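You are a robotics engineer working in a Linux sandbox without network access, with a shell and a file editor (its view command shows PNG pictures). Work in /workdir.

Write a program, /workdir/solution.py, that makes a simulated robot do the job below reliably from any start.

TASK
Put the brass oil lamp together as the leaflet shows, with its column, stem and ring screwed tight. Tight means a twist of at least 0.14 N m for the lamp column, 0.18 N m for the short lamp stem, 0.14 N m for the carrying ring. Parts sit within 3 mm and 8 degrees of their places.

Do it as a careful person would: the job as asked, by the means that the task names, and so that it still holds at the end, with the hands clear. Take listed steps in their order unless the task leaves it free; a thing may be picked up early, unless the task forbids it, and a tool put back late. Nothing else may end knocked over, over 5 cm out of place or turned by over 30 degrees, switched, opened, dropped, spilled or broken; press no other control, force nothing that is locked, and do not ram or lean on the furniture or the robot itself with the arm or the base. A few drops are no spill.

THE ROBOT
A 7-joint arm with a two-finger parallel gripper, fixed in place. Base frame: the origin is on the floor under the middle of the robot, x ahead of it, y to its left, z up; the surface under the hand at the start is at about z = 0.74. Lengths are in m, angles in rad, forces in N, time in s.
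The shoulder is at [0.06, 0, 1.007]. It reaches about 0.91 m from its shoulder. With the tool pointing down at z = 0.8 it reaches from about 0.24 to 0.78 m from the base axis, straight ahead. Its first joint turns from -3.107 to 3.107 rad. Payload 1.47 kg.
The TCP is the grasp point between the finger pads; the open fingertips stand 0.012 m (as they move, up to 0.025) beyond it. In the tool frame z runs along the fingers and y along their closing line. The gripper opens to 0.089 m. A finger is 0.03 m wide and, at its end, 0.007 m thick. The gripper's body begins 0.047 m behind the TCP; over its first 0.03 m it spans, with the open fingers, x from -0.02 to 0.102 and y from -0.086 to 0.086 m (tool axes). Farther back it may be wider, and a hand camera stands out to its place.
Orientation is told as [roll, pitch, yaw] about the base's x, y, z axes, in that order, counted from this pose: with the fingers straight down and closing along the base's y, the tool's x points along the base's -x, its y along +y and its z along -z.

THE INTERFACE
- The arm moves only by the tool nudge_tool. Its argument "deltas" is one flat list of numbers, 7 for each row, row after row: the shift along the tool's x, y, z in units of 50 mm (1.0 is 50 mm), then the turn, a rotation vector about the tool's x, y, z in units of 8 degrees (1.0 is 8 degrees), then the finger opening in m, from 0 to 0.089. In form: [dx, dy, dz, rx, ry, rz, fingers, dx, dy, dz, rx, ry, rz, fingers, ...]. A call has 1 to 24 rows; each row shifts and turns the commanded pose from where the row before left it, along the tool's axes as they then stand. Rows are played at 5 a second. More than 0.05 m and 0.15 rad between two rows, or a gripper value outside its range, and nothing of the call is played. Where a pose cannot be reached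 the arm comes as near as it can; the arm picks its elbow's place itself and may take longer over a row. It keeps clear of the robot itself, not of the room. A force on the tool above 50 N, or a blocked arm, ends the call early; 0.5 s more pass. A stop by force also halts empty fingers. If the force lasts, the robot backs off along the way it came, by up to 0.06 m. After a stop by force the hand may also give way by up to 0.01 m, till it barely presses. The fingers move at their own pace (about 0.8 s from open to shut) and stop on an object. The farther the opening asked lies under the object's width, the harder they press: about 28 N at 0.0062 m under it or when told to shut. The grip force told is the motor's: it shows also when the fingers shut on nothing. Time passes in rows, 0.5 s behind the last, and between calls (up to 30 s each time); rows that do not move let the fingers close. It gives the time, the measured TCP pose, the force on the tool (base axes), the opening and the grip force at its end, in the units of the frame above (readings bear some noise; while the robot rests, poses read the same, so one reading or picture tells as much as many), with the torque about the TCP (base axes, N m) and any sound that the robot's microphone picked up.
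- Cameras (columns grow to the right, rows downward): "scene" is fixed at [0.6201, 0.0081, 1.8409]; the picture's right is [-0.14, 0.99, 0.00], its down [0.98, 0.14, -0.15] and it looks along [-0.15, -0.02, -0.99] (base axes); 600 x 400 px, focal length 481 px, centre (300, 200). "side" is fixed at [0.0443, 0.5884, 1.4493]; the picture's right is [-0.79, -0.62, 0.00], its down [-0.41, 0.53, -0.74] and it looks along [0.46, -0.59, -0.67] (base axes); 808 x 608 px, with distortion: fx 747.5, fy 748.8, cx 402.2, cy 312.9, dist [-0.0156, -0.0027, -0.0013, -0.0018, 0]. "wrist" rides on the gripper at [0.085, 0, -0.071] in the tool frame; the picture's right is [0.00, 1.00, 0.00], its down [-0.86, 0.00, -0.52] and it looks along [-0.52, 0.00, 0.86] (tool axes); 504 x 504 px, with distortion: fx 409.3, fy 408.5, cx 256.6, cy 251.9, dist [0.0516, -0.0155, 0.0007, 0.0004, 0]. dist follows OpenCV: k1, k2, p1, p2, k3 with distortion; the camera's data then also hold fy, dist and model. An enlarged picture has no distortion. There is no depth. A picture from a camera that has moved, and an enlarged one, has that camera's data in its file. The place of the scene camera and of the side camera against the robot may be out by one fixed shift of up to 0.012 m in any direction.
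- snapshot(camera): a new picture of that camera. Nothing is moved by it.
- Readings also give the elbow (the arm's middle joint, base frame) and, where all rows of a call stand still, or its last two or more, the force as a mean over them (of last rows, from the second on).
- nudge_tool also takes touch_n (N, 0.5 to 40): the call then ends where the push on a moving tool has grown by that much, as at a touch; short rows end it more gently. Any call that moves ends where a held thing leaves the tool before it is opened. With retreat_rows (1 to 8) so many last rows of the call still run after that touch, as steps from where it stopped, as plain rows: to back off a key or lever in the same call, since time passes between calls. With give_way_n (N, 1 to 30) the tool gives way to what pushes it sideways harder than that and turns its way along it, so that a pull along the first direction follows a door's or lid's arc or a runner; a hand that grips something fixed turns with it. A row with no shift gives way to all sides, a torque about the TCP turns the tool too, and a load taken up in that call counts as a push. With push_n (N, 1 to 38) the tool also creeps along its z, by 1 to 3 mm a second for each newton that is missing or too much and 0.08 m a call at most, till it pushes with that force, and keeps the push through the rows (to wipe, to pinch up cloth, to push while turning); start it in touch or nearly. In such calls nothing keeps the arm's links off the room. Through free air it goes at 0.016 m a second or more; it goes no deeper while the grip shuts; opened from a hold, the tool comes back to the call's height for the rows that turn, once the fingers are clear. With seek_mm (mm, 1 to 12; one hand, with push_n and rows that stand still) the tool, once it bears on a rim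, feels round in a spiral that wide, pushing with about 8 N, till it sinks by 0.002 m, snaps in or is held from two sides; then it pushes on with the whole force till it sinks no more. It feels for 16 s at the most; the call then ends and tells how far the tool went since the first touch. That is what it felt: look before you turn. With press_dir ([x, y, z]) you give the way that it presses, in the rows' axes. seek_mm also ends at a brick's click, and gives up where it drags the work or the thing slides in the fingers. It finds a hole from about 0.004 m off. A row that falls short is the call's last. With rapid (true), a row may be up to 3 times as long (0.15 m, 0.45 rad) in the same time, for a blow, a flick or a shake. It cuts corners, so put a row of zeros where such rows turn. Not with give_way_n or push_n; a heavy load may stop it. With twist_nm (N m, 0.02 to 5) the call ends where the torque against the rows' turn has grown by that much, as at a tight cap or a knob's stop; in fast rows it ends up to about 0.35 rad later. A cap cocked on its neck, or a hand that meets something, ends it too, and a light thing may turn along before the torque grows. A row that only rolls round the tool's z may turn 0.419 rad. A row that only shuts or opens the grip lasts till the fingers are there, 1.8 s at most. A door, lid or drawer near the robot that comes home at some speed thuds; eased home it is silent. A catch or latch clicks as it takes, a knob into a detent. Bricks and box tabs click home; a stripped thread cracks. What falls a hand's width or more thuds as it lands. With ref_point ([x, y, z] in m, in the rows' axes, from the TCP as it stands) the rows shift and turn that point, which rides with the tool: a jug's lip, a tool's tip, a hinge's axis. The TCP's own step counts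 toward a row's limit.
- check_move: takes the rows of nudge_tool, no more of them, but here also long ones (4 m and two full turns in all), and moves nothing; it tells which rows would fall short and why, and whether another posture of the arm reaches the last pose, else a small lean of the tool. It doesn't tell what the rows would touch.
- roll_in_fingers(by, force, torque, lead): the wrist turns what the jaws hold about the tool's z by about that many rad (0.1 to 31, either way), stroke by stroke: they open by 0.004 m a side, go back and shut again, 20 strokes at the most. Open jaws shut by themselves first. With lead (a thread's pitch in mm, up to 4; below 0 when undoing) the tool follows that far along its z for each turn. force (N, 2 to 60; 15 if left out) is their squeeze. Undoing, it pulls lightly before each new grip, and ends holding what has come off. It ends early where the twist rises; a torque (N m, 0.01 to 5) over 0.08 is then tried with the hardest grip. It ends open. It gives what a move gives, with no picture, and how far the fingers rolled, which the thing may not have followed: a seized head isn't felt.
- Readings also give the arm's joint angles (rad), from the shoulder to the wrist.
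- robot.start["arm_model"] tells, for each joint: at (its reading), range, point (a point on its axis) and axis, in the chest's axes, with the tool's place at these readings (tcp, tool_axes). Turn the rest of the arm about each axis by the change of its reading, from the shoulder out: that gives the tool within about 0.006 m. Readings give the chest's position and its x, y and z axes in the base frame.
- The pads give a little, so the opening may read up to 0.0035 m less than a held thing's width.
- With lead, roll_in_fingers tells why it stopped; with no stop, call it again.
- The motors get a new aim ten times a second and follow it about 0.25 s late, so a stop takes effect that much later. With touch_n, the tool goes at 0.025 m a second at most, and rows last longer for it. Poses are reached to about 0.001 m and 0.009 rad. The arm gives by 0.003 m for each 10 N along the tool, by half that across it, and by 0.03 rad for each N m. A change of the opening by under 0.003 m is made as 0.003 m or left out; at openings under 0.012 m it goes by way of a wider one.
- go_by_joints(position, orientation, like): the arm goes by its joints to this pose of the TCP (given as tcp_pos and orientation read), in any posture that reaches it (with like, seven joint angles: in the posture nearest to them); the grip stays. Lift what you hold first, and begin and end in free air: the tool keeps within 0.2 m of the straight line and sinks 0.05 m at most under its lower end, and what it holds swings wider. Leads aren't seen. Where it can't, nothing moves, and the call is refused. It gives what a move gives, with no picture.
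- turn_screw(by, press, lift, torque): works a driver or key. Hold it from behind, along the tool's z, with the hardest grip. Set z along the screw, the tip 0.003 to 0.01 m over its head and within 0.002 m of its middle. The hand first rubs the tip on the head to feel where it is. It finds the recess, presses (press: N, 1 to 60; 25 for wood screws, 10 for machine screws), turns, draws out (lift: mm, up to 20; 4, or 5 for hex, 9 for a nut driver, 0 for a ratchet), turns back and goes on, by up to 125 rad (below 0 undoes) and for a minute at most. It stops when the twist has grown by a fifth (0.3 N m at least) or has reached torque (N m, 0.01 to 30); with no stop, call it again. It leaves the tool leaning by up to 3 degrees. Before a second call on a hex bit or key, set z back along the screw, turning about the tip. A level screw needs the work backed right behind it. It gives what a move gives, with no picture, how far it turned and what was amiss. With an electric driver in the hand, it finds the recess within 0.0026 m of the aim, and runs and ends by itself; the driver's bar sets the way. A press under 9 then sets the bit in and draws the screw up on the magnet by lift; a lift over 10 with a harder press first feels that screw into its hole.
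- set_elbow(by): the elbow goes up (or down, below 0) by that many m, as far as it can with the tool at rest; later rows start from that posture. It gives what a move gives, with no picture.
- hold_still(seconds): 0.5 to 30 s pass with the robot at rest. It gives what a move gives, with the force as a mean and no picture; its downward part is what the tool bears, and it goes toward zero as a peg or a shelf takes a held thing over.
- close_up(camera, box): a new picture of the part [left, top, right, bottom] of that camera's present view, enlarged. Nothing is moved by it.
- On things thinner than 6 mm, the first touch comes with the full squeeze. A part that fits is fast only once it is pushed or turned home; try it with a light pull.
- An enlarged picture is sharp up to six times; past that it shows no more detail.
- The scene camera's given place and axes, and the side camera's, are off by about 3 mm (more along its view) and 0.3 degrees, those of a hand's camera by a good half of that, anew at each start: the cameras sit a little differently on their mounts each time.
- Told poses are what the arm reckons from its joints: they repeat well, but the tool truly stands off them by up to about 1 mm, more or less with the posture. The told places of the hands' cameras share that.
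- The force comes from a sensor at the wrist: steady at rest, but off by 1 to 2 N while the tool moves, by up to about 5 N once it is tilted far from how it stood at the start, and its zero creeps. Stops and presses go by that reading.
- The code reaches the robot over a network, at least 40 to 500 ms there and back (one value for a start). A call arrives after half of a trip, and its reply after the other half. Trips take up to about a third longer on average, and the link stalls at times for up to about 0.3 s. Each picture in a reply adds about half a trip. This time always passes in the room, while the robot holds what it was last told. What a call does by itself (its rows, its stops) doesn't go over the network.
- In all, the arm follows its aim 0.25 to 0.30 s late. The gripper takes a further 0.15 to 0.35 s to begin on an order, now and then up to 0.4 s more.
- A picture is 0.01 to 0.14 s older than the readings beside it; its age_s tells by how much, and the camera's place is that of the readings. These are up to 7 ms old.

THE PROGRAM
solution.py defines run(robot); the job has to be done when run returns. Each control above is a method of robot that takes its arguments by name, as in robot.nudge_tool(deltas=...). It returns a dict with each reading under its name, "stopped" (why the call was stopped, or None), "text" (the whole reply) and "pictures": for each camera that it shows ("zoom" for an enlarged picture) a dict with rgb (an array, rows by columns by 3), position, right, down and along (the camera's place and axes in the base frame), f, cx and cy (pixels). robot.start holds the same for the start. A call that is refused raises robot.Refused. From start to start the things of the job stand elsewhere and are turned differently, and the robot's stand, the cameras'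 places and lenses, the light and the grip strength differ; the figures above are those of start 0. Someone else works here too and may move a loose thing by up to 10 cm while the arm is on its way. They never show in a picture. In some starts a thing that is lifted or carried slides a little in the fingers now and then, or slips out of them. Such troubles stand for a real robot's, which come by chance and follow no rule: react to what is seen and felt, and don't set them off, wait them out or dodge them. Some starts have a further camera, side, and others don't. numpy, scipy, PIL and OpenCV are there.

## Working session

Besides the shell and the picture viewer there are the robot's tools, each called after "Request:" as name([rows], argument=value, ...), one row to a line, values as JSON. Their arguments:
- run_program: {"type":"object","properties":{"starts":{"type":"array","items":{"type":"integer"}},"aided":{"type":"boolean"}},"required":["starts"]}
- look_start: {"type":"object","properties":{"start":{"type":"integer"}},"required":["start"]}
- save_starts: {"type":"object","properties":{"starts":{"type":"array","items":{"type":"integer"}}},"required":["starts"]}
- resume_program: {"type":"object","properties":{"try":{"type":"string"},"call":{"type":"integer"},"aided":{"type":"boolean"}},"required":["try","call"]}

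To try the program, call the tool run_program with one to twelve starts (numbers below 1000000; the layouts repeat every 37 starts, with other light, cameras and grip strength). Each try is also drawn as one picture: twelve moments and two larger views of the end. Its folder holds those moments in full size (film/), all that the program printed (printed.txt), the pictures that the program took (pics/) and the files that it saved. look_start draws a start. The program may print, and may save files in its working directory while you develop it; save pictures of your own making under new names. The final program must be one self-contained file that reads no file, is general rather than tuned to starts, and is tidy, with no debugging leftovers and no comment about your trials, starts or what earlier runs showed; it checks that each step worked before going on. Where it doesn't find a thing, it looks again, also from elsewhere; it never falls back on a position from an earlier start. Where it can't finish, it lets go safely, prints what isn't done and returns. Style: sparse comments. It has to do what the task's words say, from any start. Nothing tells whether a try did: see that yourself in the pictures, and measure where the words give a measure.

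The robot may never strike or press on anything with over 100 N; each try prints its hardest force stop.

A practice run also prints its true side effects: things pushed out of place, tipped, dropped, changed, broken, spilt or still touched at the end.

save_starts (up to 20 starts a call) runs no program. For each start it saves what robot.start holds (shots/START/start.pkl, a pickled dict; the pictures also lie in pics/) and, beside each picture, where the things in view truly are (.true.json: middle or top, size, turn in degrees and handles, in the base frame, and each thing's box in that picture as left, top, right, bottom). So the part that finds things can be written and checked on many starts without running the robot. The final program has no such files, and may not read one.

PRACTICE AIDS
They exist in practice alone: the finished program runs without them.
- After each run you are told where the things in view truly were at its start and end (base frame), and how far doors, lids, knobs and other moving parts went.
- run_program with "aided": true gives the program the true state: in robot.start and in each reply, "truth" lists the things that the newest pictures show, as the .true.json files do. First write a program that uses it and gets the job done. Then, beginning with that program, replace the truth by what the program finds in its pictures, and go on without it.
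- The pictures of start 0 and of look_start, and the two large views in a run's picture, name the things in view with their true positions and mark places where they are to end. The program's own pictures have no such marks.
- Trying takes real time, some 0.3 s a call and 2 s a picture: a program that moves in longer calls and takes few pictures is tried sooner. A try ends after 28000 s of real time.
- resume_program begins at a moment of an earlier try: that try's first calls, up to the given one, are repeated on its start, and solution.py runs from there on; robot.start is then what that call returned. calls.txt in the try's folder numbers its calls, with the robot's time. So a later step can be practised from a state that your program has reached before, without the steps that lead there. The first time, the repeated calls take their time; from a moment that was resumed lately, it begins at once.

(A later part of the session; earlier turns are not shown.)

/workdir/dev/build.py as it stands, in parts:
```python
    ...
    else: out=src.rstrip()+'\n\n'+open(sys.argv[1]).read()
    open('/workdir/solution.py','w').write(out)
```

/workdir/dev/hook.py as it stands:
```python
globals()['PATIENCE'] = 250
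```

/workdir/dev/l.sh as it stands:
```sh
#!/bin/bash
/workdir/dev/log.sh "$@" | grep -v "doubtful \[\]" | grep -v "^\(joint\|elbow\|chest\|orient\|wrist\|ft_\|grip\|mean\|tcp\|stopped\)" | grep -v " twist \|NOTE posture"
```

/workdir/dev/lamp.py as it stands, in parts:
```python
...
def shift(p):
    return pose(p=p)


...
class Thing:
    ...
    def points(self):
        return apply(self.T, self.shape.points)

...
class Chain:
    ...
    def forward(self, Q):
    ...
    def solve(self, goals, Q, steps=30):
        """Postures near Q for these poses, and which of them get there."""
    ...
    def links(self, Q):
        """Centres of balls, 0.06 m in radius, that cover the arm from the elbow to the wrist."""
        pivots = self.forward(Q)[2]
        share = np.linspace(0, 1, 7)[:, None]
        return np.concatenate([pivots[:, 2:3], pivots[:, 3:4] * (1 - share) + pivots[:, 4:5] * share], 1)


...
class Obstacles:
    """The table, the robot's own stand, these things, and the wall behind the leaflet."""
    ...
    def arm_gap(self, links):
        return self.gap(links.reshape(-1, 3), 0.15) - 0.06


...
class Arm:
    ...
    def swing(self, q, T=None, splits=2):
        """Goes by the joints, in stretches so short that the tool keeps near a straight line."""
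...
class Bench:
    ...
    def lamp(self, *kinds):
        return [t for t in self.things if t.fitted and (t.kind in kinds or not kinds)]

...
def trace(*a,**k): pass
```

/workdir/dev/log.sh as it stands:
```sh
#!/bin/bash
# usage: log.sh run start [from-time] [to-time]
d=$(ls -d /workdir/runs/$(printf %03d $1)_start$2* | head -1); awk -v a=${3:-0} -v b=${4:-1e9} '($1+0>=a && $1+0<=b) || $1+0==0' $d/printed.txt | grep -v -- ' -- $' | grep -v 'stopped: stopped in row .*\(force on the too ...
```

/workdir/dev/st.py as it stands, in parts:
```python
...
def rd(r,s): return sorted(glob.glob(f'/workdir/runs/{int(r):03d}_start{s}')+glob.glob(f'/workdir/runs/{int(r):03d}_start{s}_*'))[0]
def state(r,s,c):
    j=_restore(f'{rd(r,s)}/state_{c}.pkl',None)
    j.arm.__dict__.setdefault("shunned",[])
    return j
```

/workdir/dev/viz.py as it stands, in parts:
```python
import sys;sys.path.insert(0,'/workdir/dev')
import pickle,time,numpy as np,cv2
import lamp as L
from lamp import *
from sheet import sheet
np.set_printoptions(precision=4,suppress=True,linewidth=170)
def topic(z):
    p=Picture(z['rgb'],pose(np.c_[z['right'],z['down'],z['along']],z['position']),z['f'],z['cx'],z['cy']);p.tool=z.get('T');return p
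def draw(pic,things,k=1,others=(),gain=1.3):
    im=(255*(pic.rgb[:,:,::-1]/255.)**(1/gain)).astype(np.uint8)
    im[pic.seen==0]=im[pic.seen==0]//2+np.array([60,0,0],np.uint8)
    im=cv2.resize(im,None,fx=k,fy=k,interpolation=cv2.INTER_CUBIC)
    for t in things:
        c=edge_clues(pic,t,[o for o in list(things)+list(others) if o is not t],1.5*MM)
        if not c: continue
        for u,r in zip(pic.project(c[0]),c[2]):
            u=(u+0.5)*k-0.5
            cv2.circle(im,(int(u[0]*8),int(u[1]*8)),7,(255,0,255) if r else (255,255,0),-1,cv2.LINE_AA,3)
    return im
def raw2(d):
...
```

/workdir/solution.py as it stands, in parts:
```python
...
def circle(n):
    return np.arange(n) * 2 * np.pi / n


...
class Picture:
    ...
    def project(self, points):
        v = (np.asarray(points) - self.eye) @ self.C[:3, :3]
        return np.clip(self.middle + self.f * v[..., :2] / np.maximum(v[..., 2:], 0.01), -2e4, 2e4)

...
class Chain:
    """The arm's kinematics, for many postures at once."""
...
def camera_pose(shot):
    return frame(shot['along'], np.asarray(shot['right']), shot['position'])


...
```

Request:
resume_program(try="034_start7", call=531)

```text
start 7: the program ran to its end; ended at 1159 s after 157 calls; force stops 0; side effects: lamp wick2 on the floor; lamp shade1 is still touched; picture: runs/035_start7/film.png
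truly, at the start (base frame, m): lamp foot middle [0.508, 0.101, 0.762], turned 56.0 degrees; four-beaked oil font middle [0.292, 0.401, 0.758], turned -13.0 degrees; wick holder middle [0.442, 0.249, 0.758], turned 72.0 degrees; wick holder middle [0.41, 0.321, 0.758], turned -169.0 degrees; wick holder middle [0.128, 0.578, 0.758], turned -73.0 degrees; wick holder middle [0.243, 0.617, 0.758], turned -52.0 degrees; font lid middle [0.442, 0.654, 0.75], turned -110.0 degrees; lamp shade middle [0.622, 0.021, 0.793], turned -45.0 degrees; lamp shade middle [0.685, -0.044, 0.793], turned -45.0 degrees; lamp column middle [0.553, 0.26, 0.756], turned -119.0 degrees; short lamp stem middle [0.553, -0.022, 0.753], turned -64.0 degrees; carrying ring middle [0.868, 0.094, 0.748], turned -15.0 degrees; wick block middle [0.396, 0.509, 0.749], turned -45.0 degrees
truly, at the end (base frame, m): lamp foot middle [0.508, 0.104, 0.762], turned 59.0 degrees; four-beaked oil font middle [0.508, 0.104, 0.85], turned -81.0 degrees; wick holder middle [0.49, 0.448, 0.748], turned 168.0 degrees; wick holder middle [0.587, -0.252, 0.008], turned 20.0 degrees; wick holder middle [0.556, 0.006, 0.748], turned -122.0 degrees; wick holder middle [0.47, 0.381, 0.748], turned 1.0 degrees; font lid middle [0.508, 0.103, 0.876], turned -67.0 degrees; lamp shade middle [0.504, 0.168, 0.968], turned -177.0 degrees; lamp shade middle [0.565, 0.329, 0.742], turned -26.0 degrees; lamp column middle [0.508, 0.104, 0.835], turned 77.0 degrees; short lamp stem middle [0.508, 0.104, 0.917], turned 74.0 degrees; carrying ring middle [0.508, 0.104, 0.969], turned -57.0 degrees; shade block middle [0.653, -0.012, 0.751], turned -45.0 degrees; peg board middle [0.785, 0.078, 0.751], turned -45.0 degrees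; leaflet middle [0.747, 0.472, 0.873], turned -33.0 degrees; wick block middle [0.396, 0.509, 0.749], turned -45.0 degrees
 0.022 7.3  ] 
1083.8 c644 SETBACK the fingers missed the shade 
1083.8 c644 -- 
1087.5 c646 doubtful [('shade', 0.1, array([0.52 , 0.309, 0.743])), ('shade', 0.04, array([0.659, 0.245, 0.743])), ('shade', 0.8, array([0.505, 0.331, 0.743])), ('shade', 0.88, array([0.564, 0.328, 0.743]))] #122
1087.5 c647 locate shade 0.9168 [0.504 0.331 0.743] 90 #123
1087.5 c647 plan shade inf 0 
1087.5 c647 plan shade inf 0 
1093.3 c649 NOTE drag shade [0.504 0.331 0.744] [-0.12  -0.001  0.   ] 0.2562 
1097.2 c650 stopped: stopped in row 15: the force on the tool changed by as much as was asked; the commanded po [-0.1 -0.4  0.3] [ 0.05 -0.02 -0.01] 
1101.4 c651 dragged [ 1.7 -0.6  4.8] [0.386 0.33  0.769] 
1103.0 c652 SETBACK the shade cannot be taken where it lies 
1103.0 c652 -- 
1107.0 c656 locate shade 0.9636 [0.387 0.331 0.743] 90 #124
1107.0 c656 plan shade 7.678 13 
1111.8 c659 pick shade 0.8026 [ 0.107  0.079 -0.   ] lean 0.1363 [0.    0.002] 0.056 [ 0.48   0.323  0.309  2.129 -0.15   0.712 -2.871] #125
1118.1 c662 stopped: stopped in row 6: the force on the tool changed by as much as was asked; the commanded pos [-0.3 -0.2  0.6] [-0.01 -0.02 -0.03] 
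1118.1 c662 NOTE table -3 3.108 [-0.3 -0.2  0.6] 
1121.6 c664 stopped: stopped in row 2: the held thing left the tool; the commanded pose is now the measured one [-0.6 -0.2  0.6] [ 0.03 -0.04 -0.02] 
1121.6 c664 shut 0 21.1 [-0.6 -0.2  0.6] [0.434 1.275 4.8  ] 
1125.7 c666 SETBACK the fingers missed the shade 
1125.7 c666 -- 
1127.8 c669 locate shade 0.9917 [0.39  0.328 0.748] 84.31 #126
1127.8 c669 plan shade 4.094 13 
1134.6 c672 pick shade 0.6406 [ 0.245 -0.003 -5.508] lean 16.68 [0.011 0.004] 0.056 [ 0.824  0.504 -0.016  1.768 -0.061  1.155  0.36 ] #127
1141.0 c675 stopped: stopped in row 4: the force on the tool changed by as much as was asked; the commanded pos [ 0.1 -0.5  0.1] [ 0.08  0.   -0.03] 
1141.0 c675 NOTE table -2.9 2.923 [ 0.1 -0.5  0.1] 
1144.5 c677 shut 0.0556 27.7 [0.7 0.6 2.2] [-0.245 -0.039 -0.046] 
1146.6 c679 hold shade 0.9488 0.9488 [ 0.099 -0.598  0.966] [ 0.429 -1.209  0.918] 0.0556 #128
1146.6 c679 -- 
1153.7 c684 hold shade 0.9731 0.9731 [-0.414 -0.119  0.612] [0.017 0.107 0.221] 0.0556 #129
1156.3 c687 hold shade 0.9805 0.9805 [-0.231  0.004  0.275] [-0.018 -0.052  0.094] 0.0556 #130
1156.3 c687 target 0.1891 [ 0.702 -1.061 -0.157] [-0.029  0.014  0.412] [ 0.843  0.686 -0.042  1.442 -0.817  1.963  2.384] #131
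1159.0 c688 SETBACK the lamp is not where it was 
the lamp is not where it was
```

```bash
cd /workdir && dev/l.sh 35 7 | head -90
```

```text
 890.9 c535 locate shade 0.9029 [0.707 0.03 0.743] 90 #104
 890.9 c535 plan shade inf 0 
 890.9 c535 plan shade inf 0 
 896.1 c537 NOTE drag shade [0.707 0.03 0.744] [-0.01 0.001 0.] 0.1719 
 901.4 c539 dragged [2. -0.6 3.9] [0.699 0.031 0.77] 
 903.0 c540 SETBACK the shade cannot be taken where it lies 
 906.8 c544 locate shade 0.8212 [0.673 0.071 0.743] 90 #105
 906.8 c544 plan shade inf 0 
 906.8 c544 plan shade inf 0 
 911.7 c546 NOTE drag shade [0.672 0.071 0.744] [-0.04 0.044 0.] 20.11 
 918.3 c548 dragged [0.9 -2.3 4.6] [0.63 0.119 0.771] 
 919.9 c549 SETBACK the shade cannot be taken where it lies 
 923.6 c552 doubtful [('shade', 0.25, array([0.7 , 0.032, 0.743])), ('shade', 0.92, array([0.666, 0.074, 0.743]))] #106
 923.6 c553 locate shade 0.8152 [0.634 0.114 0.743] 90 #107
 923.6 c553 plan shade inf 0 
 923.6 c553 plan shade inf 0 
 929.0 c555 NOTE drag shade [0.634 0.114 0.744] [-0.02 0.118 0.] 19.94 
 937.2 c557 dragged [0. -2.3 5.4] [0.616 0.232 0.768] 
 938.9 c558 SETBACK the shade cannot be taken where it lies 
 944.0 c562 doubtful [('shade', 0.09, array([0.614, 0.232, 0.743])), ('shade', 0.84, array([0.647, 0.192, 0.743]))] #108
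 944.0 c563 locate shade 0.9428 [0.647 0.192 0.743] 90 #109
 944.0 c563 plan shade 7.732 13 
 951.2 c568 pick shade 0.7304 [0.036 -0.144 0.113] lean 0.2684 [0. 0.002] 0.056 [0.695 0.723 -0.424 1.531 0.333 0.963 -1.663] #110
 957.4 c571 NOTE table -1.4 3.211 [-0.9 -0.1 1.] 
 960.8 c573 shut 0 22.2 [-1.3 -0.9 7.6] [0.789 0.627 6.184] 
 965.3 c575 SETBACK the fingers missed the shade 
 969.5 c579 doubtful [('shade', 0.03, array([0.666, 0.074, 0.743])), ('shade', 0.3, array([0.647, 0.192, 0.743])), ('shade', 0.89, array([0.681, 0.196, 0.743])), ('shade', 0.76, array([0.628, 0.196, 0
 969.5 c580 locate shade 0.9228 [0.628 0.196 0.748] 85.03 #112
 969.5 c580 plan shade inf 0 
 969.5 c580 plan shade inf 0 
 977.2 c584 NOTE drag shade [0.627 0.196 0.749] [-0.067 0.099 0.] 0.2431 
 982.6 c586 SETBACK the shade cannot be taken where it lies 
 986.4 c588 SOUND .4
heard: thud, thud, thud 
 986.4 c590 locate shade 0.9955 [0.681 0.196 0.743] 90 #113
 986.4 c590 plan shade inf 0 
 986.4 c590 plan shade inf 0 
 989.7 c591 SETBACK no free pose in reach 
 993.7 c595 locate shade 0.9356 [0.627 0.196 0.747] 86.08 #114
 993.7 c595 plan shade inf 0 
 993.7 c595 plan shade inf 0 
 998.8 c597 NOTE drag shade [0.627 0.196 0.748] [-0.058 0.105 0.] 0.2562 
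1004.3 c599 SETBACK the shade cannot be taken where it lies 
1008.1 c603 locate shade 0.9674 [0.681 0.196 0.743] 90 #115
1008.1 c603 plan shade inf 0 
1008.1 c603 plan shade inf 0 
1012.6 c605 NOTE drag shade [0.681 0.195 0.744] [-0.053 0.108 0.] 20 
1019.9 c607 stopped: stopped in row 13: the arm was blocked; the commanded pose is now the measured one [-0.1 0. 0.1] [0. -0.01 -0.01] 
1019.9 c607 SOUND , 1.562, 0.344, 0.707, -1.485]
the forearm leant on something, up to 46 N
heard: thud
stops so far: 1
1019.9 c607 dragged [-0.1 0. 0.1] [0.653 0.271 0.776] 
1021.5 c608 SETBACK the shade cannot be taken where it lies 
1024.7 c611 doubtful [('shade', 0.13, array([0.628, 0.303, 0.743])), ('shade', 0.17, array([0.628, 0.197, 0.743])), ('shade', 0.76, array([0.61 , 0.234, 0.743])), ('shade', 0.87, array([0.659, 0.245, 
1026.6 c614 locate shade 0.974 [0.659 0.244 0.743] 90 #117
1026.6 c614 plan shade inf 0 
1026.6 c614 plan shade inf 0 
1031.0 c616 NOTE drag shade [0.659 0.244 0.744] [-0.025 0.031 0.] 19.88 
1037.2 c618 stopped: stopped in row 7: the arm was blocked; the commanded pose is now the measured one [-0.2 0. 0.4] [-0.01 -0.03 -0.04] 
1037.2 c618 dragged [-0.2 0. 0.4] [0.653 0.271 0.78] 
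1038.8 c619 SETBACK the shade cannot be taken where it lies 
1042.8 c622 doubtful [('shade', 0.08, array([0.634, 0.276, 0.743])), ('shade', 0.91, array([0.659, 0.245, 0.743]))] #118
1042.8 c623 locate shade 0.818 [0.609 0.234 0.743] 90 #119
1042.8 c623 plan shade inf 0 
1042.8 c623 plan shade inf 0 
1050.4 c627 NOTE drag shade [0.609 0.234 0.744] [-0.093 0.076 0.] 0.2292 
1058.6 c629 dragged [1.6 -0.9 4.1] [0.518 0.309 0.768] 
1060.2 c630 SETBACK the shade cannot be taken where it lies 
1063.8 c634 locate shade 0.9635 [0.519 0.309 0.743] 90 #120
1063.8 c634 plan shade 6.596 13 
1069.8 c637 pick shade 0.8561 [0.096 0.042 -0.] lean 0.1811 [0. 0.002] 0.056 [0.586 0.559 0.007 1.735 -0.002 0.848 -0.044] #121
1075.9 c640 NOTE table -0.1 3.21 [-0.9 0. 1.7] 
1079.1 c642 shut 0 21.5 [0.6 -1.4 5.3] [1.872 0.022 7.3] 
1083.8 c644 SETBACK the fingers missed the shade 
1087.5 c646 doubtful [('shade', 0.1, array([0.52 , 0.309, 0.743])), ('shade', 0.04, array([0.659, 0.245, 0.743])), ('shade', 0.8, array([0.505, 0.331, 0.743])), ('shade', 0.88, array([0.564, 0.328, 0.
1087.5 c647 locate shade 0.9168 [0.504 0.331 0.743] 90 #123
1087.5 c647 plan shade inf 0 
1087.5 c647 plan shade inf 0 
1093.3 c649 NOTE drag shade [0.504 0.331 0.744] [-0.12 -0.001 0.] 0.2562 
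1101.4 c651 dragged [1.7 -0.6 4.8] [0.386 0.33 0.769] 
1103.0 c652 SETBACK the shade cannot be taken where it lies 
1107.0 c656 locate shade 0.9636 [0.387 0.331 0.743] 90 #124
1107.0 c656 plan shade 7.678 13 
1111.8 c659 pick shade 0.8026 [0.107 0.079 -0.] lean 0.1363 [0. 0.002] 0.056 [0.48 0.323 0.309 2.129 -0.15 0.712 -2.871] #125
1118.1 c662 NOTE table -3 3.108 [-0.3 -0.2 0.6] 
1121.6 c664 stopped: stopped in row 2: the held thing left the tool; the commanded pose is now the measured one [-0.6 -0.2 0.6] [0.03 -0.04 -0.02] 
1121.6 c664 shut 0 21.1 [-0.6 -0.2 0.6] [0.434 1.275 4.8] 
1125.7 c666 SETBACK the fingers missed the shade 
1127.8 c669 locate shade 0.9917 [0.39 0.328 0.748] 84.31 #126
```

View /workdir/runs/035_start7/film.png

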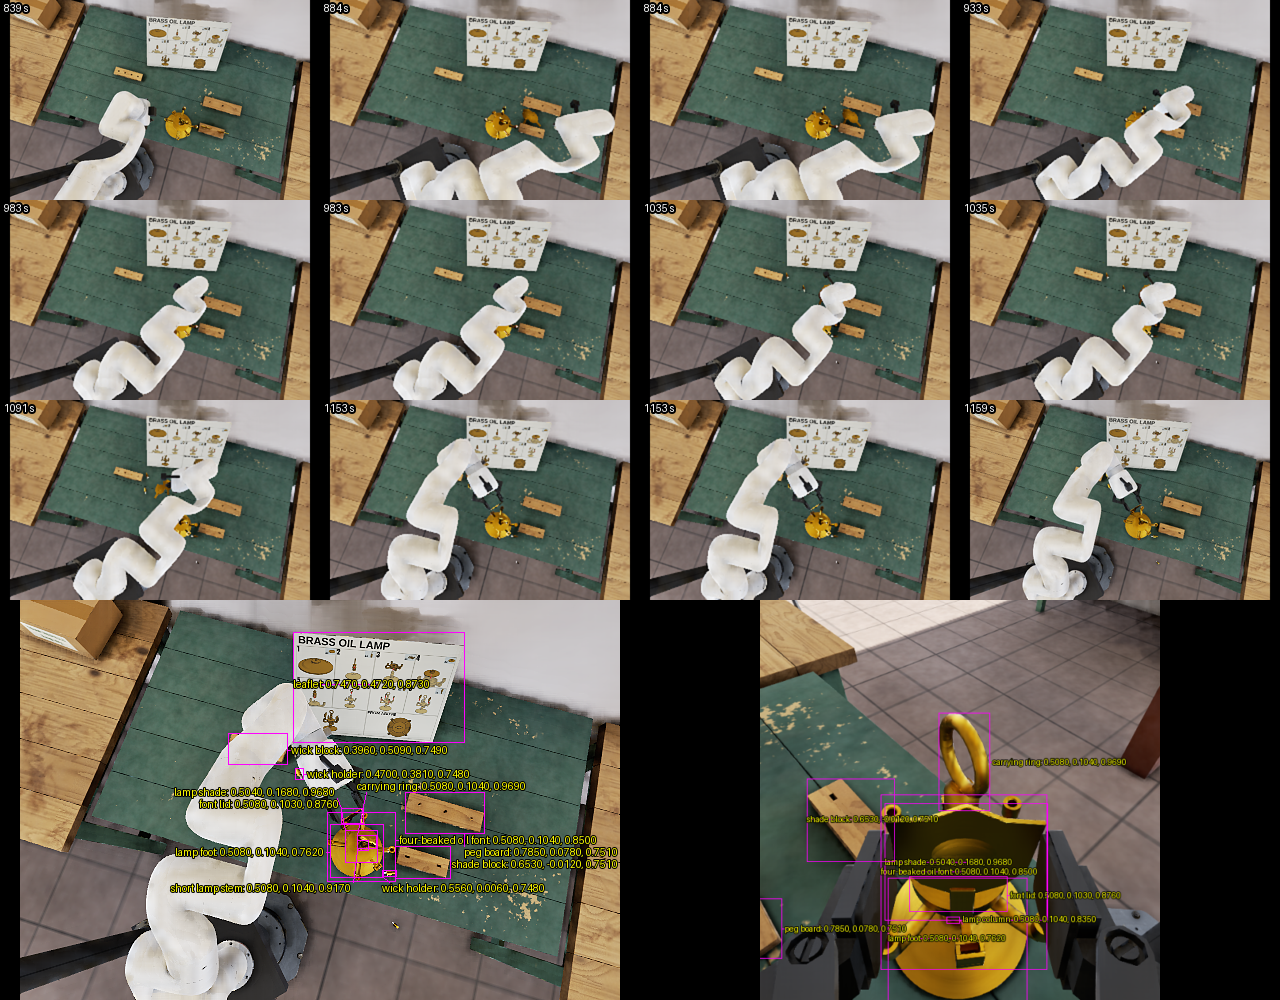

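```bash
cd /workdir/dev && cat st.py; grep -n -B8 -A3 "forearm leant" ../runs/035_start7/printed.txt | cut -c1-260 | head -60
```

```text
"""load a saved job state offline"""
import sys,glob,pickle
sys.path.insert(0,'/workdir/dev')
src=open('/workdir/dev/lamp.py').read()
exec(src)
import types
dbg=open('/workdir/dev/dbg.py').read()
_J={}
exec(dbg[dbg.index('def _restore'):dbg.index('_run = run')])
np.set_printoptions(precision=3, suppress=True, linewidth=200)
def rd(r,s): return sorted(glob.glob(f'/workdir/runs/{int(r):03d}_start{s}')+glob.glob(f'/workdir/runs/{int(r):03d}_start{s}_*'))[0]
def state(r,s,c):
    j=_restore(f'{rd(r,s)}/state_{c}.pkl',None)
    j.arm.__dict__.setdefault("shunned",[])
    return j
67-1008.1 c603 plan shade inf 0 
68-1008.1 c603 plan shade inf 0 
69-1012.6 c605 NOTE drag shade [0.681 0.195 0.744] [-0.053  0.108  0.   ] 20 
70-1016.6 c606 stopped: stopped in row 15: the force on the tool changed by as much as was asked; the commanded po [-0.5  0.5  1.6] [ 0.01 -0.04 -0.03] 
71-1019.9 c607 stopped: stopped in row 13: the arm was blocked; the commanded pose is now the measured one [-0.1  0.   0.1] [ 0.   -0.01 -0.01] 
72-1019.9 c607 SOUND , 1.562, 0.344, 0.707, -1.485]
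73-elbow: [0.2918, 0.0639, 1.1819]
74-joints allow a turn about the tool's z of: [4.887, -2.269]
75:the forearm leant on something, up to 46 N
76-chest position: [-0.0, -0.0001, 1.0069]
77-chest axes: [[1.0, 0.0001, -0.0001], [-0.0001, 1.0, 0.0001], [0.0001, -0.0001, 1.0]]
78-heard: thud
```

```bash
cd /workdir/dev && cat > /tmp/t1.py <<'E'
from st import *
import os
print(sorted(int(f[6:-4]) for f in os.listdir(rd(35,7)) if f.startswith('state')))
for c in (540,549,558,586,599,608,619,630):
    j=state(35,7,c); a=j.arm
    obs=Obstacles(j.lamp())
    out=[]
    for dz in (0,-0.02,-0.04):
        Q,ok=a.chain.solve([shift(dz*Z)@a.T],[a.q])
        out.append(obs.arm_gap(a.chain.links(Q[0]))*1000)
    L=a.chain.links(Q[0])[0]
    d=obs.tree.query(L)[0]
    print(c,a.q,a.T[:3,3],np.array(out),d.argmin(), L[d.argmin()], obs.points[obs.tree.query(L)[1][d.argmin()]])
j=state(35,7,608); a=j.arm
print(a.chain.forward(a.q)[2][0]); print(a.chain.forward(a.q)[1][0]); print(a.reply['elbow'])
E
python3 /tmp/t1.py 2>&1 || PYTHONPATH=. python3 /tmp/t1.py
```

```text
Traceback (most recent call last):
  File "/tmp/t1.py", line 1, in <module>
    from st import *
ModuleNotFoundError: No module named 'st'Traceback (most recent call last):
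  File "/tmp/t1.py", line 1, in <module>
    from st import *
  File "/workdir/dev/st.py", line 5, in <module>
    exec(src)
    ~~~~^^^^^
  File "<string>", line 5, in <module>
ModuleNotFoundError: No module named 'cv2'
```

```bash
cd /workdir/dev && cp /tmp/t1.py t1.py && python3 t1.py
```

```text
[531, 540, 549, 558, 575, 586, 591, 599, 608, 619, 630, 644, 652, 666, 679]
540 [ 0.058  0.744 -0.01   1.445  0.01   0.949 -2.053] [0.697 0.032 0.806] [52.351 40.792 30.638] 6 [0.568 0.026 1.039] [0.518 0.083 0.99 ]
549 [ 0.024  0.665  0.093  1.578  0.298  1.063 -2.157] [0.629 0.12  0.808] [38.276 24.123 10.838] 6 [0.546 0.044 1.044] [0.516 0.086 0.995]
558 [ 0.295  0.932  0.094  1.089  0.049  1.45  -1.218] [0.615 0.232 0.806] [46.511 34.173 22.745] 5 [0.528 0.166 1.056] [0.506 0.112 0.997]
586 [ 0.297  0.611  0.042  1.662 -0.035  0.866 -1.737] [0.627 0.196 0.808] [32.772 17.296  3.037] 6 [0.508 0.153 1.046] [0.503 0.111 0.998]
599 [ 0.304  0.618  0.035  1.653 -0.024  0.873 -1.744] [0.627 0.196 0.807] [32.178 16.826  2.756] 6 [0.51  0.153 1.045] [0.505 0.112 0.998]
608 [ 0.236  0.7    0.143  1.555  0.33   0.778 -1.454] [0.654 0.273 0.817] [28.608 15.893  5.253] 6 [0.526 0.163 1.034] [0.504 0.115 0.995]
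619 [ 0.264  0.677  0.11   1.585  0.36   0.756 -1.47 ] [0.652 0.273 0.819] [30.088 17.198  6.103] 6 [0.519 0.165 1.036] [0.504 0.115 0.995]
630 [ 0.541  0.478  0.061  1.895 -0.04   0.768 -1.995] [0.516 0.31  0.804] [90. 90. 90.] 7 [0.454 0.265 1.011] [0.498 0.121 0.984]
[[0.06  0.    1.007]
 [0.06  0.    1.007]
 [0.243 0.044 1.231]
 [0.28  0.061 1.197]
 [0.572 0.181 1.043]
 [0.572 0.181 1.043]
 [0.65  0.222 0.957]]
[[ 0.     0.     1.   ]
 [-0.234  0.972  0.   ]
 [ 0.626  0.151  0.765]
 [-0.337  0.937  0.092]
 [ 0.713  0.318 -0.625]
 [-0.12   0.934  0.338]
 [ 0.022  0.343 -0.939]]
[0.2801, 0.0609, 1.198]
```

```bash
cd /workdir && cp solution.py /tmp/solution_keep.py && python3 - <<'E'
s=open('dev/lamp.py').read()
s+='''

import pickle
def run(robot):
    arm = Arm(robot, [])
    out = []
    for q in ([0.0,0.1,0,1.3,0,1.2,0],[0.0,0.1,0,1.3,1.57,1.2,0],[0.0,0.1,0,1.3,-1.57,1.2,0],[0.0,0.0,0,1.5,3.0,0.3,0],[0.0,0.2,0,1.5,0,0.1,0],
              [-0.7,0.1,0,1.3,0,1.2,0],[-0.7,0.1,0,1.3,1.57,0.6,0],[-0.7,0.1,0,1.3,-1.57,0.6,0],[0.7,0.0,-1.2,1.3,1.0,1.2,0],[-0.9,0.0,1.2,1.3,-1.0,1.2,0]):
        q = np.array(q, float)
        print(q, arm.chain.forward(q)[0][0][:3, 3])
        try:
            arm.swing(q)
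        except Exception as e:
            print(e)
        shots = {c: robot.snapshot(camera=c)['pictures'][c] for c in ('scene', 'side')}
        out.append((arm.q, shots))
    pickle.dump((robot.start, out), open('arm.pkl', 'wb'))
'''
open('solution.py','w').write(s.replace('trace(','(lambda *a, **k: 0)('))
E
```

```text
(no output)
```

Request:
run_program(starts=[0], aided=true)

```text
start 0: the program crashed; ended at 0 s after 0 calls; force stops 0; side effects: none; picture: runs/036_start0/film.png
truly, at the start (base frame, m): lamp foot middle [0.471, -0.073, 0.762], turned -82.0 degrees; four-beaked oil font middle [0.404, 0.13, 0.758], turned 153.0 degrees; wick holder middle [0.425, 0.27, 0.758], turned -57.0 degrees; wick holder middle [0.636, -0.009, 0.758], turned 161.0 degrees; wick holder middle [0.62, 0.044, 0.758], turned 42.0 degrees; wick holder middle [0.595, -0.015, 0.758], turned -99.0 degrees; font lid middle [0.452, 0.348, 0.75], turned -162.0 degrees; lamp shade middle [0.455, -0.234, 0.793], turned -62.0 degrees; lamp shade middle [0.497, -0.313, 0.793], turned -62.0 degrees; lamp column middle [0.629, -0.176, 0.755], turned 49.0 degrees; short lamp stem middle [0.588, -0.454, 0.754], turned -133.0 degrees; carrying ring middle [0.342, -0.364, 0.748], turned 68.0 degrees; wick block middle [0.59, 0.23, 0.749], turned -90.0 degrees; leaflet middle [0.849, 0.042, 0.873], turned -91.0 degrees; shade block middle [0.476, -0.273, 0.751], turned -62.0 degrees; peg board middle [0.621, -0.302, 0.751], turned -82.0 degrees
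truly, at the end (base frame, m): lamp foot middle [0.471, -0.073, 0.762], turned -82.0 degrees; four-beaked oil font middle [0.404, 0.13, 0.758], turned 153.0 degrees; wick holder middle [0.425, 0.27, 0.758], turned -57.0 degrees; wick holder middle [0.636, -0.009, 0.758], turned 161.0 degrees; wick holder middle [0.62, 0.044, 0.758], turned 42.0 degrees; wick holder middle [0.595, -0.015, 0.758], turned -99.0 degrees; font lid middle [0.452, 0.348, 0.75], turned -162.0 degrees; lamp shade middle [0.455, -0.234, 0.793], turned -62.0 degrees; lamp shade middle [0.497, -0.313, 0.793], turned -62.0 degrees; lamp column middle [0.629, -0.176, 0.755], turned 49.0 degrees; short lamp stem middle [0.588, -0.454, 0.754], turned -133.0 degrees; carrying ring middle [0.342, -0.364, 0.748], turned 68.0 degrees; wick block middle [0.59, 0.23, 0.749], turned -90.0 degrees; leaflet middle [0.849, 0.042, 0.873], turned -91.0 degrees; shade block middle [0.476, -0.273, 0.751], turned -62.0 degrees; peg board middle [0.621, -0.302, 0.751], turned -82.0 degrees
Traceback (most recent call last):
  File "solution.py", line 1959
    def (lambda *a, **k: 0)(*a,**k): pass
        ^
SyntaxError: invalid syntax
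```

```bash
cd /workdir && sed -i 's/(lambda \*a, \*\*k: 0)(/trace(/g' solution.py && python3 -m py_compile solution.py && echo ok
```

```text
ok
```

Request:
run_program(starts=[0], aided=true)

```text
start 0: the program ran to its end; ended at 44 s after 36 calls; force stops 0; side effects: none; picture: runs/037_start0/film.png
truly, at the start (base frame, m): lamp foot middle [0.471, -0.073, 0.762], turned -82.0 degrees; four-beaked oil font middle [0.404, 0.13, 0.758], turned 153.0 degrees; wick holder middle [0.425, 0.27, 0.758], turned -57.0 degrees; wick holder middle [0.636, -0.009, 0.758], turned 161.0 degrees; wick holder middle [0.62, 0.044, 0.758], turned 42.0 degrees; wick holder middle [0.595, -0.015, 0.758], turned -99.0 degrees; font lid middle [0.452, 0.348, 0.75], turned -162.0 degrees; lamp shade middle [0.455, -0.234, 0.793], turned -62.0 degrees; lamp shade middle [0.497, -0.313, 0.793], turned -62.0 degrees; lamp column middle [0.629, -0.176, 0.755], turned 49.0 degrees; short lamp stem middle [0.588, -0.454, 0.754], turned -133.0 degrees; carrying ring middle [0.342, -0.364, 0.748], turned 68.0 degrees; wick block middle [0.59, 0.23, 0.749], turned -90.0 degrees; leaflet middle [0.849, 0.042, 0.873], turned -91.0 degrees; shade block middle [0.476, -0.273, 0.751], turned -62.0 degrees; peg board middle [0.621, -0.302, 0.751], turned -82.0 degrees
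truly, at the end (base frame, m): lamp foot middle [0.471, -0.073, 0.762], turned -82.0 degrees; four-beaked oil font middle [0.404, 0.13, 0.758], turned 153.0 degrees; wick holder middle [0.425, 0.27, 0.758], turned -57.0 degrees; wick holder middle [0.636, -0.009, 0.758], turned 161.0 degrees; wick holder middle [0.62, 0.044, 0.758], turned 42.0 degrees; wick holder middle [0.595, -0.015, 0.758], turned -99.0 degrees; font lid middle [0.452, 0.348, 0.75], turned -162.0 degrees; lamp shade middle [0.455, -0.234, 0.793], turned -62.0 degrees; lamp shade middle [0.497, -0.313, 0.793], turned -62.0 degrees; lamp column middle [0.629, -0.176, 0.755], turned 49.0 degrees; short lamp stem middle [0.588, -0.454, 0.754], turned -133.0 degrees; carrying ring middle [0.342, -0.364, 0.748], turned 68.0 degrees
[0.  0.1 0.  1.3 0.  1.2 0. ] [ 6.58235978e-01 -6.13294531e-05  1.25548045e+00]
[0.   0.1  0.   1.3  1.57 1.2  0.  ] [0.62379196 0.20249861 1.45496408]
[ 0.    0.1   0.    1.3  -1.57  1.2   0.  ] [ 0.6238344  -0.20265802  1.45493409]
[0.  0.  0.  1.5 3.  0.3 0. ] [ 7.06353647e-01 -1.97328230e-05  1.42026854e+00]
[0.  0.2 0.  1.5 0.  0.1 0. ] [ 7.77069780e-01 -4.04687726e-05  1.33426930e+00]
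[-0.7  0.1  0.   1.3  0.   1.2  0. ] [ 0.51760454 -0.3854002   1.25548045]
[-0.7   0.1   0.    1.3   1.57  0.6   0.  ] [ 0.60582287 -0.359364    1.46975729]
[-0.7   0.1   0.    1.3  -1.57  0.6   0.  ] [ 0.50694257 -0.47678878  1.46972731]
[ 0.7  0.  -1.2  1.3  1.   1.2  0. ] [ 0.62045568 -0.11192886  1.40366579]
[-0.9  0.   1.2  1.3 -1.   1.2  0. ] [ 0.63153646 -0.0017652   1.40370979]
```

```bash
cd /workdir && cp /tmp/solution_keep.py solution.py && cd dev && cat > armfit.py <<'E'
from st import *
start,out=pickle.load(open('../runs/037_start0/arm.pkl','rb'))
ch=Chain(start)
def draw(balls, sel, cam, name, crop=None):
    ims=[]
    for k in sel:
        q,shots=out[k]; s=shots[cam]
        pic=Picture(s['rgb'],camera_pose(s),s['f'],s['cx'],s['cy'])
        sc=1.5 if cam=='scene' else 1.0
        im=cv2.resize((255*(s['rgb'][:,:,::-1]/255.)**1.6).astype(np.uint8),None,fx=sc,fy=sc,interpolation=cv2.INTER_CUBIC)
        for c,r in balls(q):
            u=(pic.project(c)+0.5)*sc; d=(c-pic.eye)@pic.C[:3,2]
            cv2.circle(im,(int(u[0]),int(u[1])),int(r*pic.f/d*sc),(0,0,255),1,cv2.LINE_AA)
        P=ch.forward(q)[2][0]
        for p in P:
            u=(pic.project(p)+0.5)*sc; cv2.circle(im,(int(u[0]),int(u[1])),3,(255,0,0),-1)
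        if cam=='scene': im=im[:,150:750]
        ims.append(im)
    n=3 if cam=='scene' else 2
    while len(ims)%n: ims.append(0*ims[0])
    cv2.imwrite(name,np.vstack([np.hstack(ims[i:i+n]) for i in range(0,len(ims),n)]))
if __name__=='__main__':
    b=lambda q:[(c,0.06) for c in ch.links(q)[0]]
    draw(b,range(6),'scene','../view/a.png'); draw(b,[0,1,2,5],'side','../view/b.png')
E
python3 armfit.py
```

```text
(no output)
```

View /workdir/view/a.png

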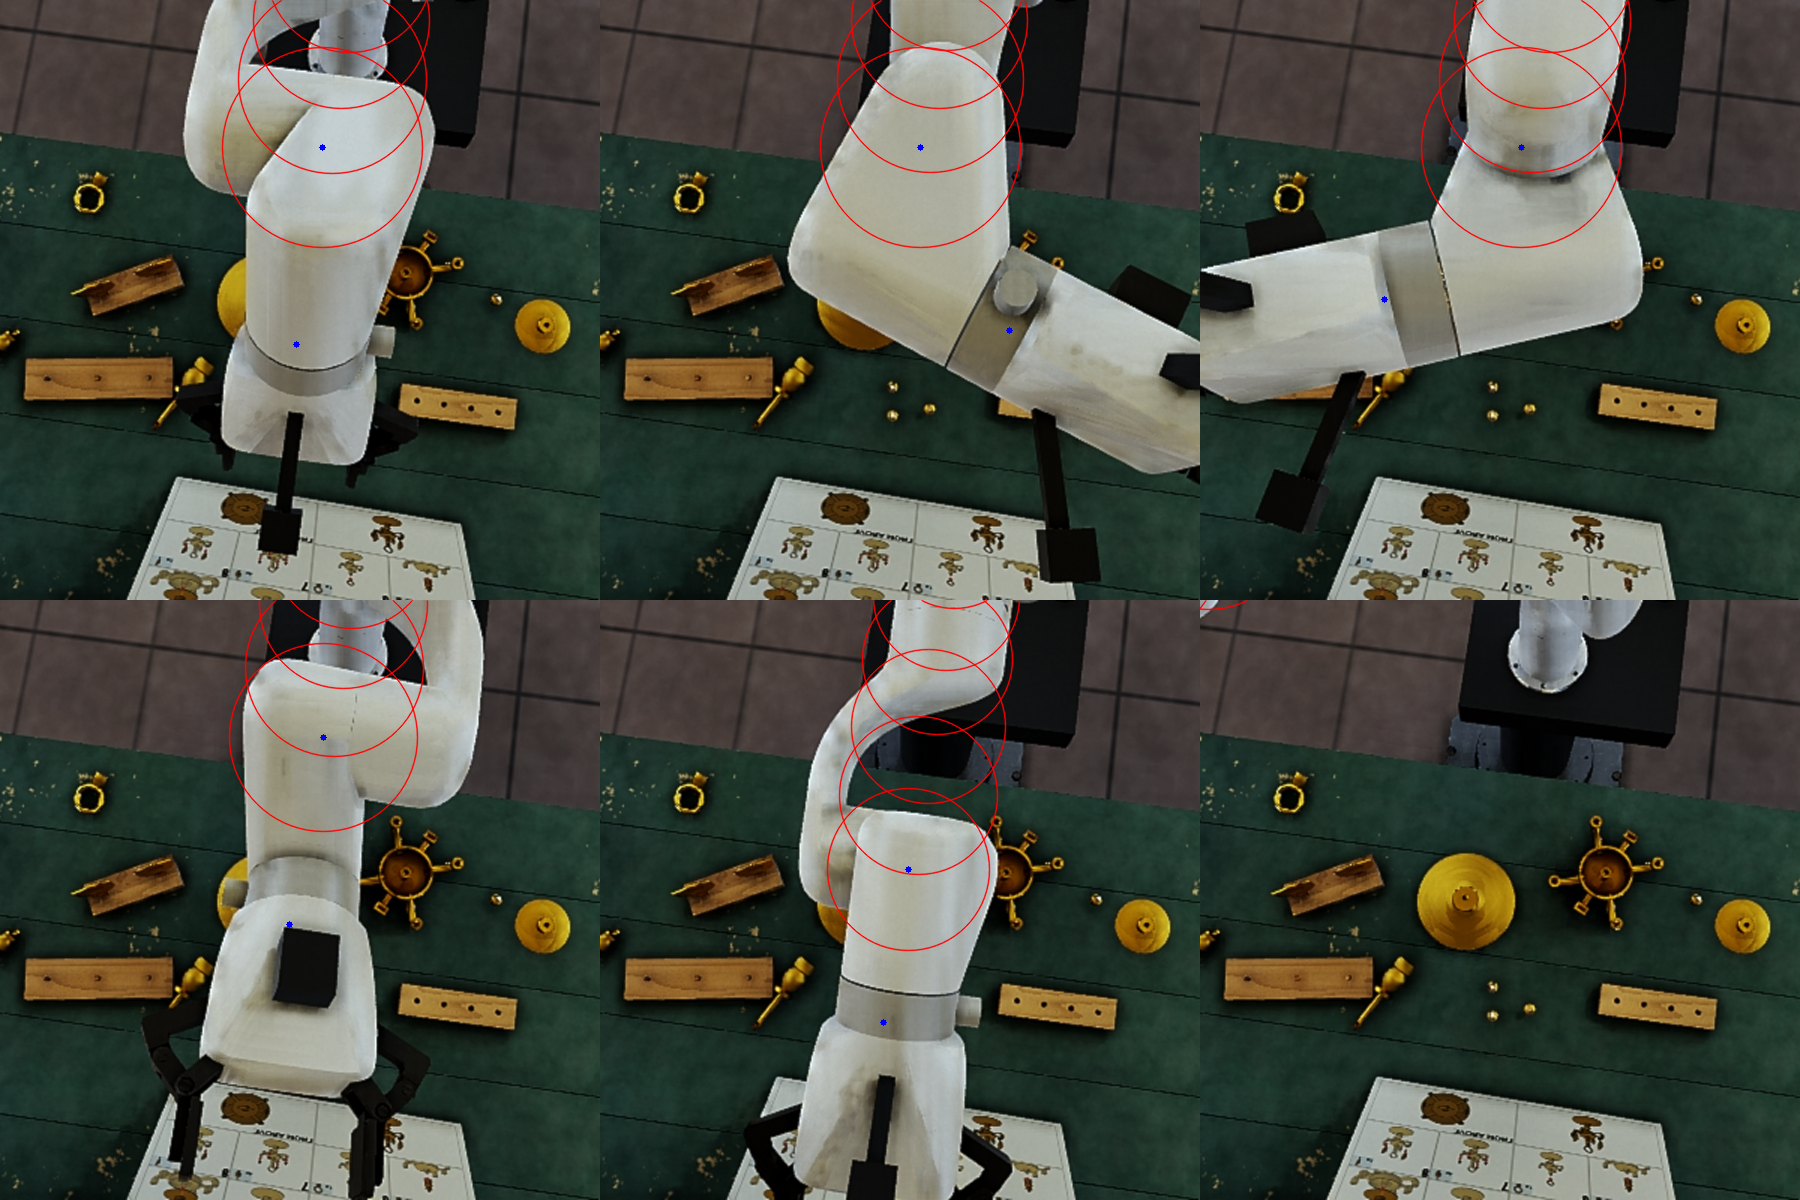

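View /workdir/view/b.png

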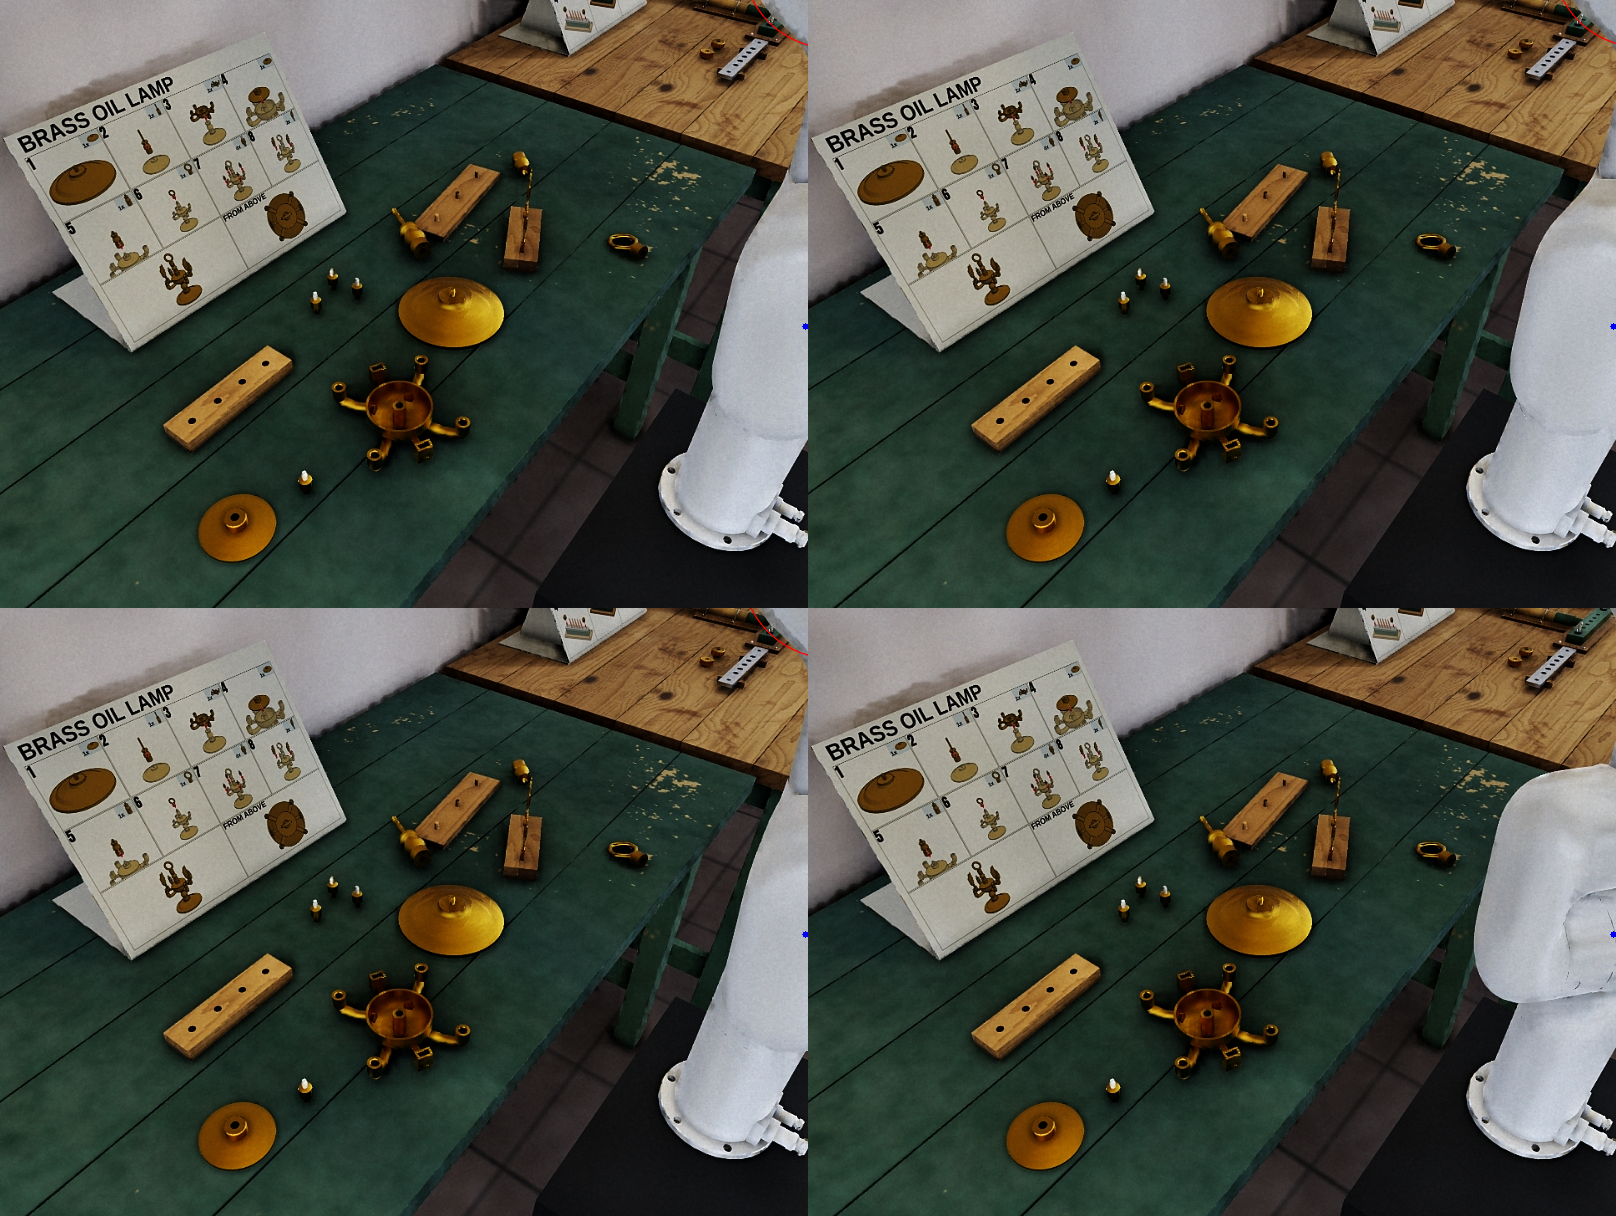

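```bash
cd /workdir && python3 - <<'E'
s=open('dev/lamp.py').read()
s+='''

import pickle
def run(robot):
    arm = Arm(robot, [])
    out = []
    for q in ([0.0,0.5,0,1.45,0,0.9,0],[0.0,0.6,0,1.5,1.57,0.9,0],[0.0,0.6,0,1.5,-1.57,0.9,0],[0.0,0.8,0,1.2,3.0,0.3,0],[-0.3,0.9,0,1.0,0,0.1,0],
              [-0.7,0.8,0,1.1,0,0.5,0],[-0.7,0.8,0,1.1,0.8,0.6,0],[-0.7,0.8,0,1.1,-0.8,0.6,0],[-0.7,0.8,0,1.1,2.3,0.6,0],[0.5,0.8,0,1.1,0,0.5,0],[0.6,1.2,-1.2,1.3,1.0,0.5,0],[-0.6,1.2,1.2,1.3,-1.0,0.5,0]):
        q = np.array(q, float)
        T = arm.chain.forward(q)[0][0]
        print(q, T[:3, 3])
        if T[2, 3] < 0.93: continue
        try:
            arm.swing(q)
        except Exception as e:
            print(e)
        shots = {c: robot.snapshot(camera=c)['pictures'][c] for c in ('scene', 'side')}
        out.append((arm.q, shots))
    pickle.dump((robot.start, out), open('arm.pkl', 'wb'))
'''
open('solution.py','w').write(s)
E
cd dev; cat > t2.py <<'E'
from armfit import *
for q in ([0.0,0.5,0,1.45,0,0.9,0],[0.0,0.6,0,1.5,1.57,0.9,0],[0.0,0.6,0,1.5,-1.57,0.9,0],[0.0,0.8,0,1.2,3.0,0.3,0],[-0.3,0.9,0,1.0,0,0.1,0],
              [-0.7,0.8,0,1.1,0,0.5,0],[-0.7,0.8,0,1.1,0.8,0.6,0],[-0.7,0.8,0,1.1,-0.8,0.6,0],[-0.7,0.8,0,1.1,2.3,0.6,0],[0.5,0.8,0,1.1,0,0.5,0],[0.6,1.2,-1.2,1.3,1.0,0.5,0],[-0.6,1.2,1.2,1.3,-1.0,0.5,0]):
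    T,_,P=ch.forward(np.array(q)); print(q,T[0,:3,3],P[0,4])
E
python3 t2.py
```

```text
[0.0, 0.5, 0, 1.45, 0, 0.9, 0] [ 0.737 -0.     0.97 ] [ 0.594 -0.     1.184]
[0.0, 0.6, 0, 1.5, 1.57, 0.9, 0] [0.787 0.146 1.006] [ 0.604 -0.     1.113]
[0.0, 0.6, 0, 1.5, -1.57, 0.9, 0] [ 0.787 -0.146  1.006] [ 0.604 -0.     1.113]
[0.0, 0.8, 0, 1.2, 3.0, 0.3, 0] [ 0.886 -0.     0.994] [ 0.651 -0.     1.101]
[-0.3, 0.9, 0, 1.0, 0, 0.1, 0] [ 0.889 -0.256  1.077] [ 0.644 -0.181  1.111]
[-0.7, 0.8, 0, 1.1, 0, 0.5, 0] [ 0.686 -0.527  1.005] [ 0.516 -0.384  1.136]
[-0.7, 0.8, 0, 1.1, 0.8, 0.6, 0] [ 0.717 -0.481  1.006] [ 0.516 -0.384  1.136]
[-0.7, 0.8, 0, 1.1, -0.8, 0.6, 0] [ 0.646 -0.565  1.006] [ 0.516 -0.384  1.136]
[-0.7, 0.8, 0, 1.1, 2.3, 0.6, 0] [ 0.744 -0.501  1.105] [ 0.516 -0.384  1.136]
[0.5, 0.8, 0, 1.1, 0, 0.5, 0] [0.779 0.392 1.005] [0.583 0.286 1.136]
[0.6, 1.2, -1.2, 1.3, 1.0, 0.5, 0] [ 0.837 -0.142  0.943] [ 0.643 -0.01   1.051]
[-0.6, 1.2, 1.2, 1.3, -1.0, 0.5, 0] [0.837 0.142 0.943] [0.643 0.01  1.051]
```

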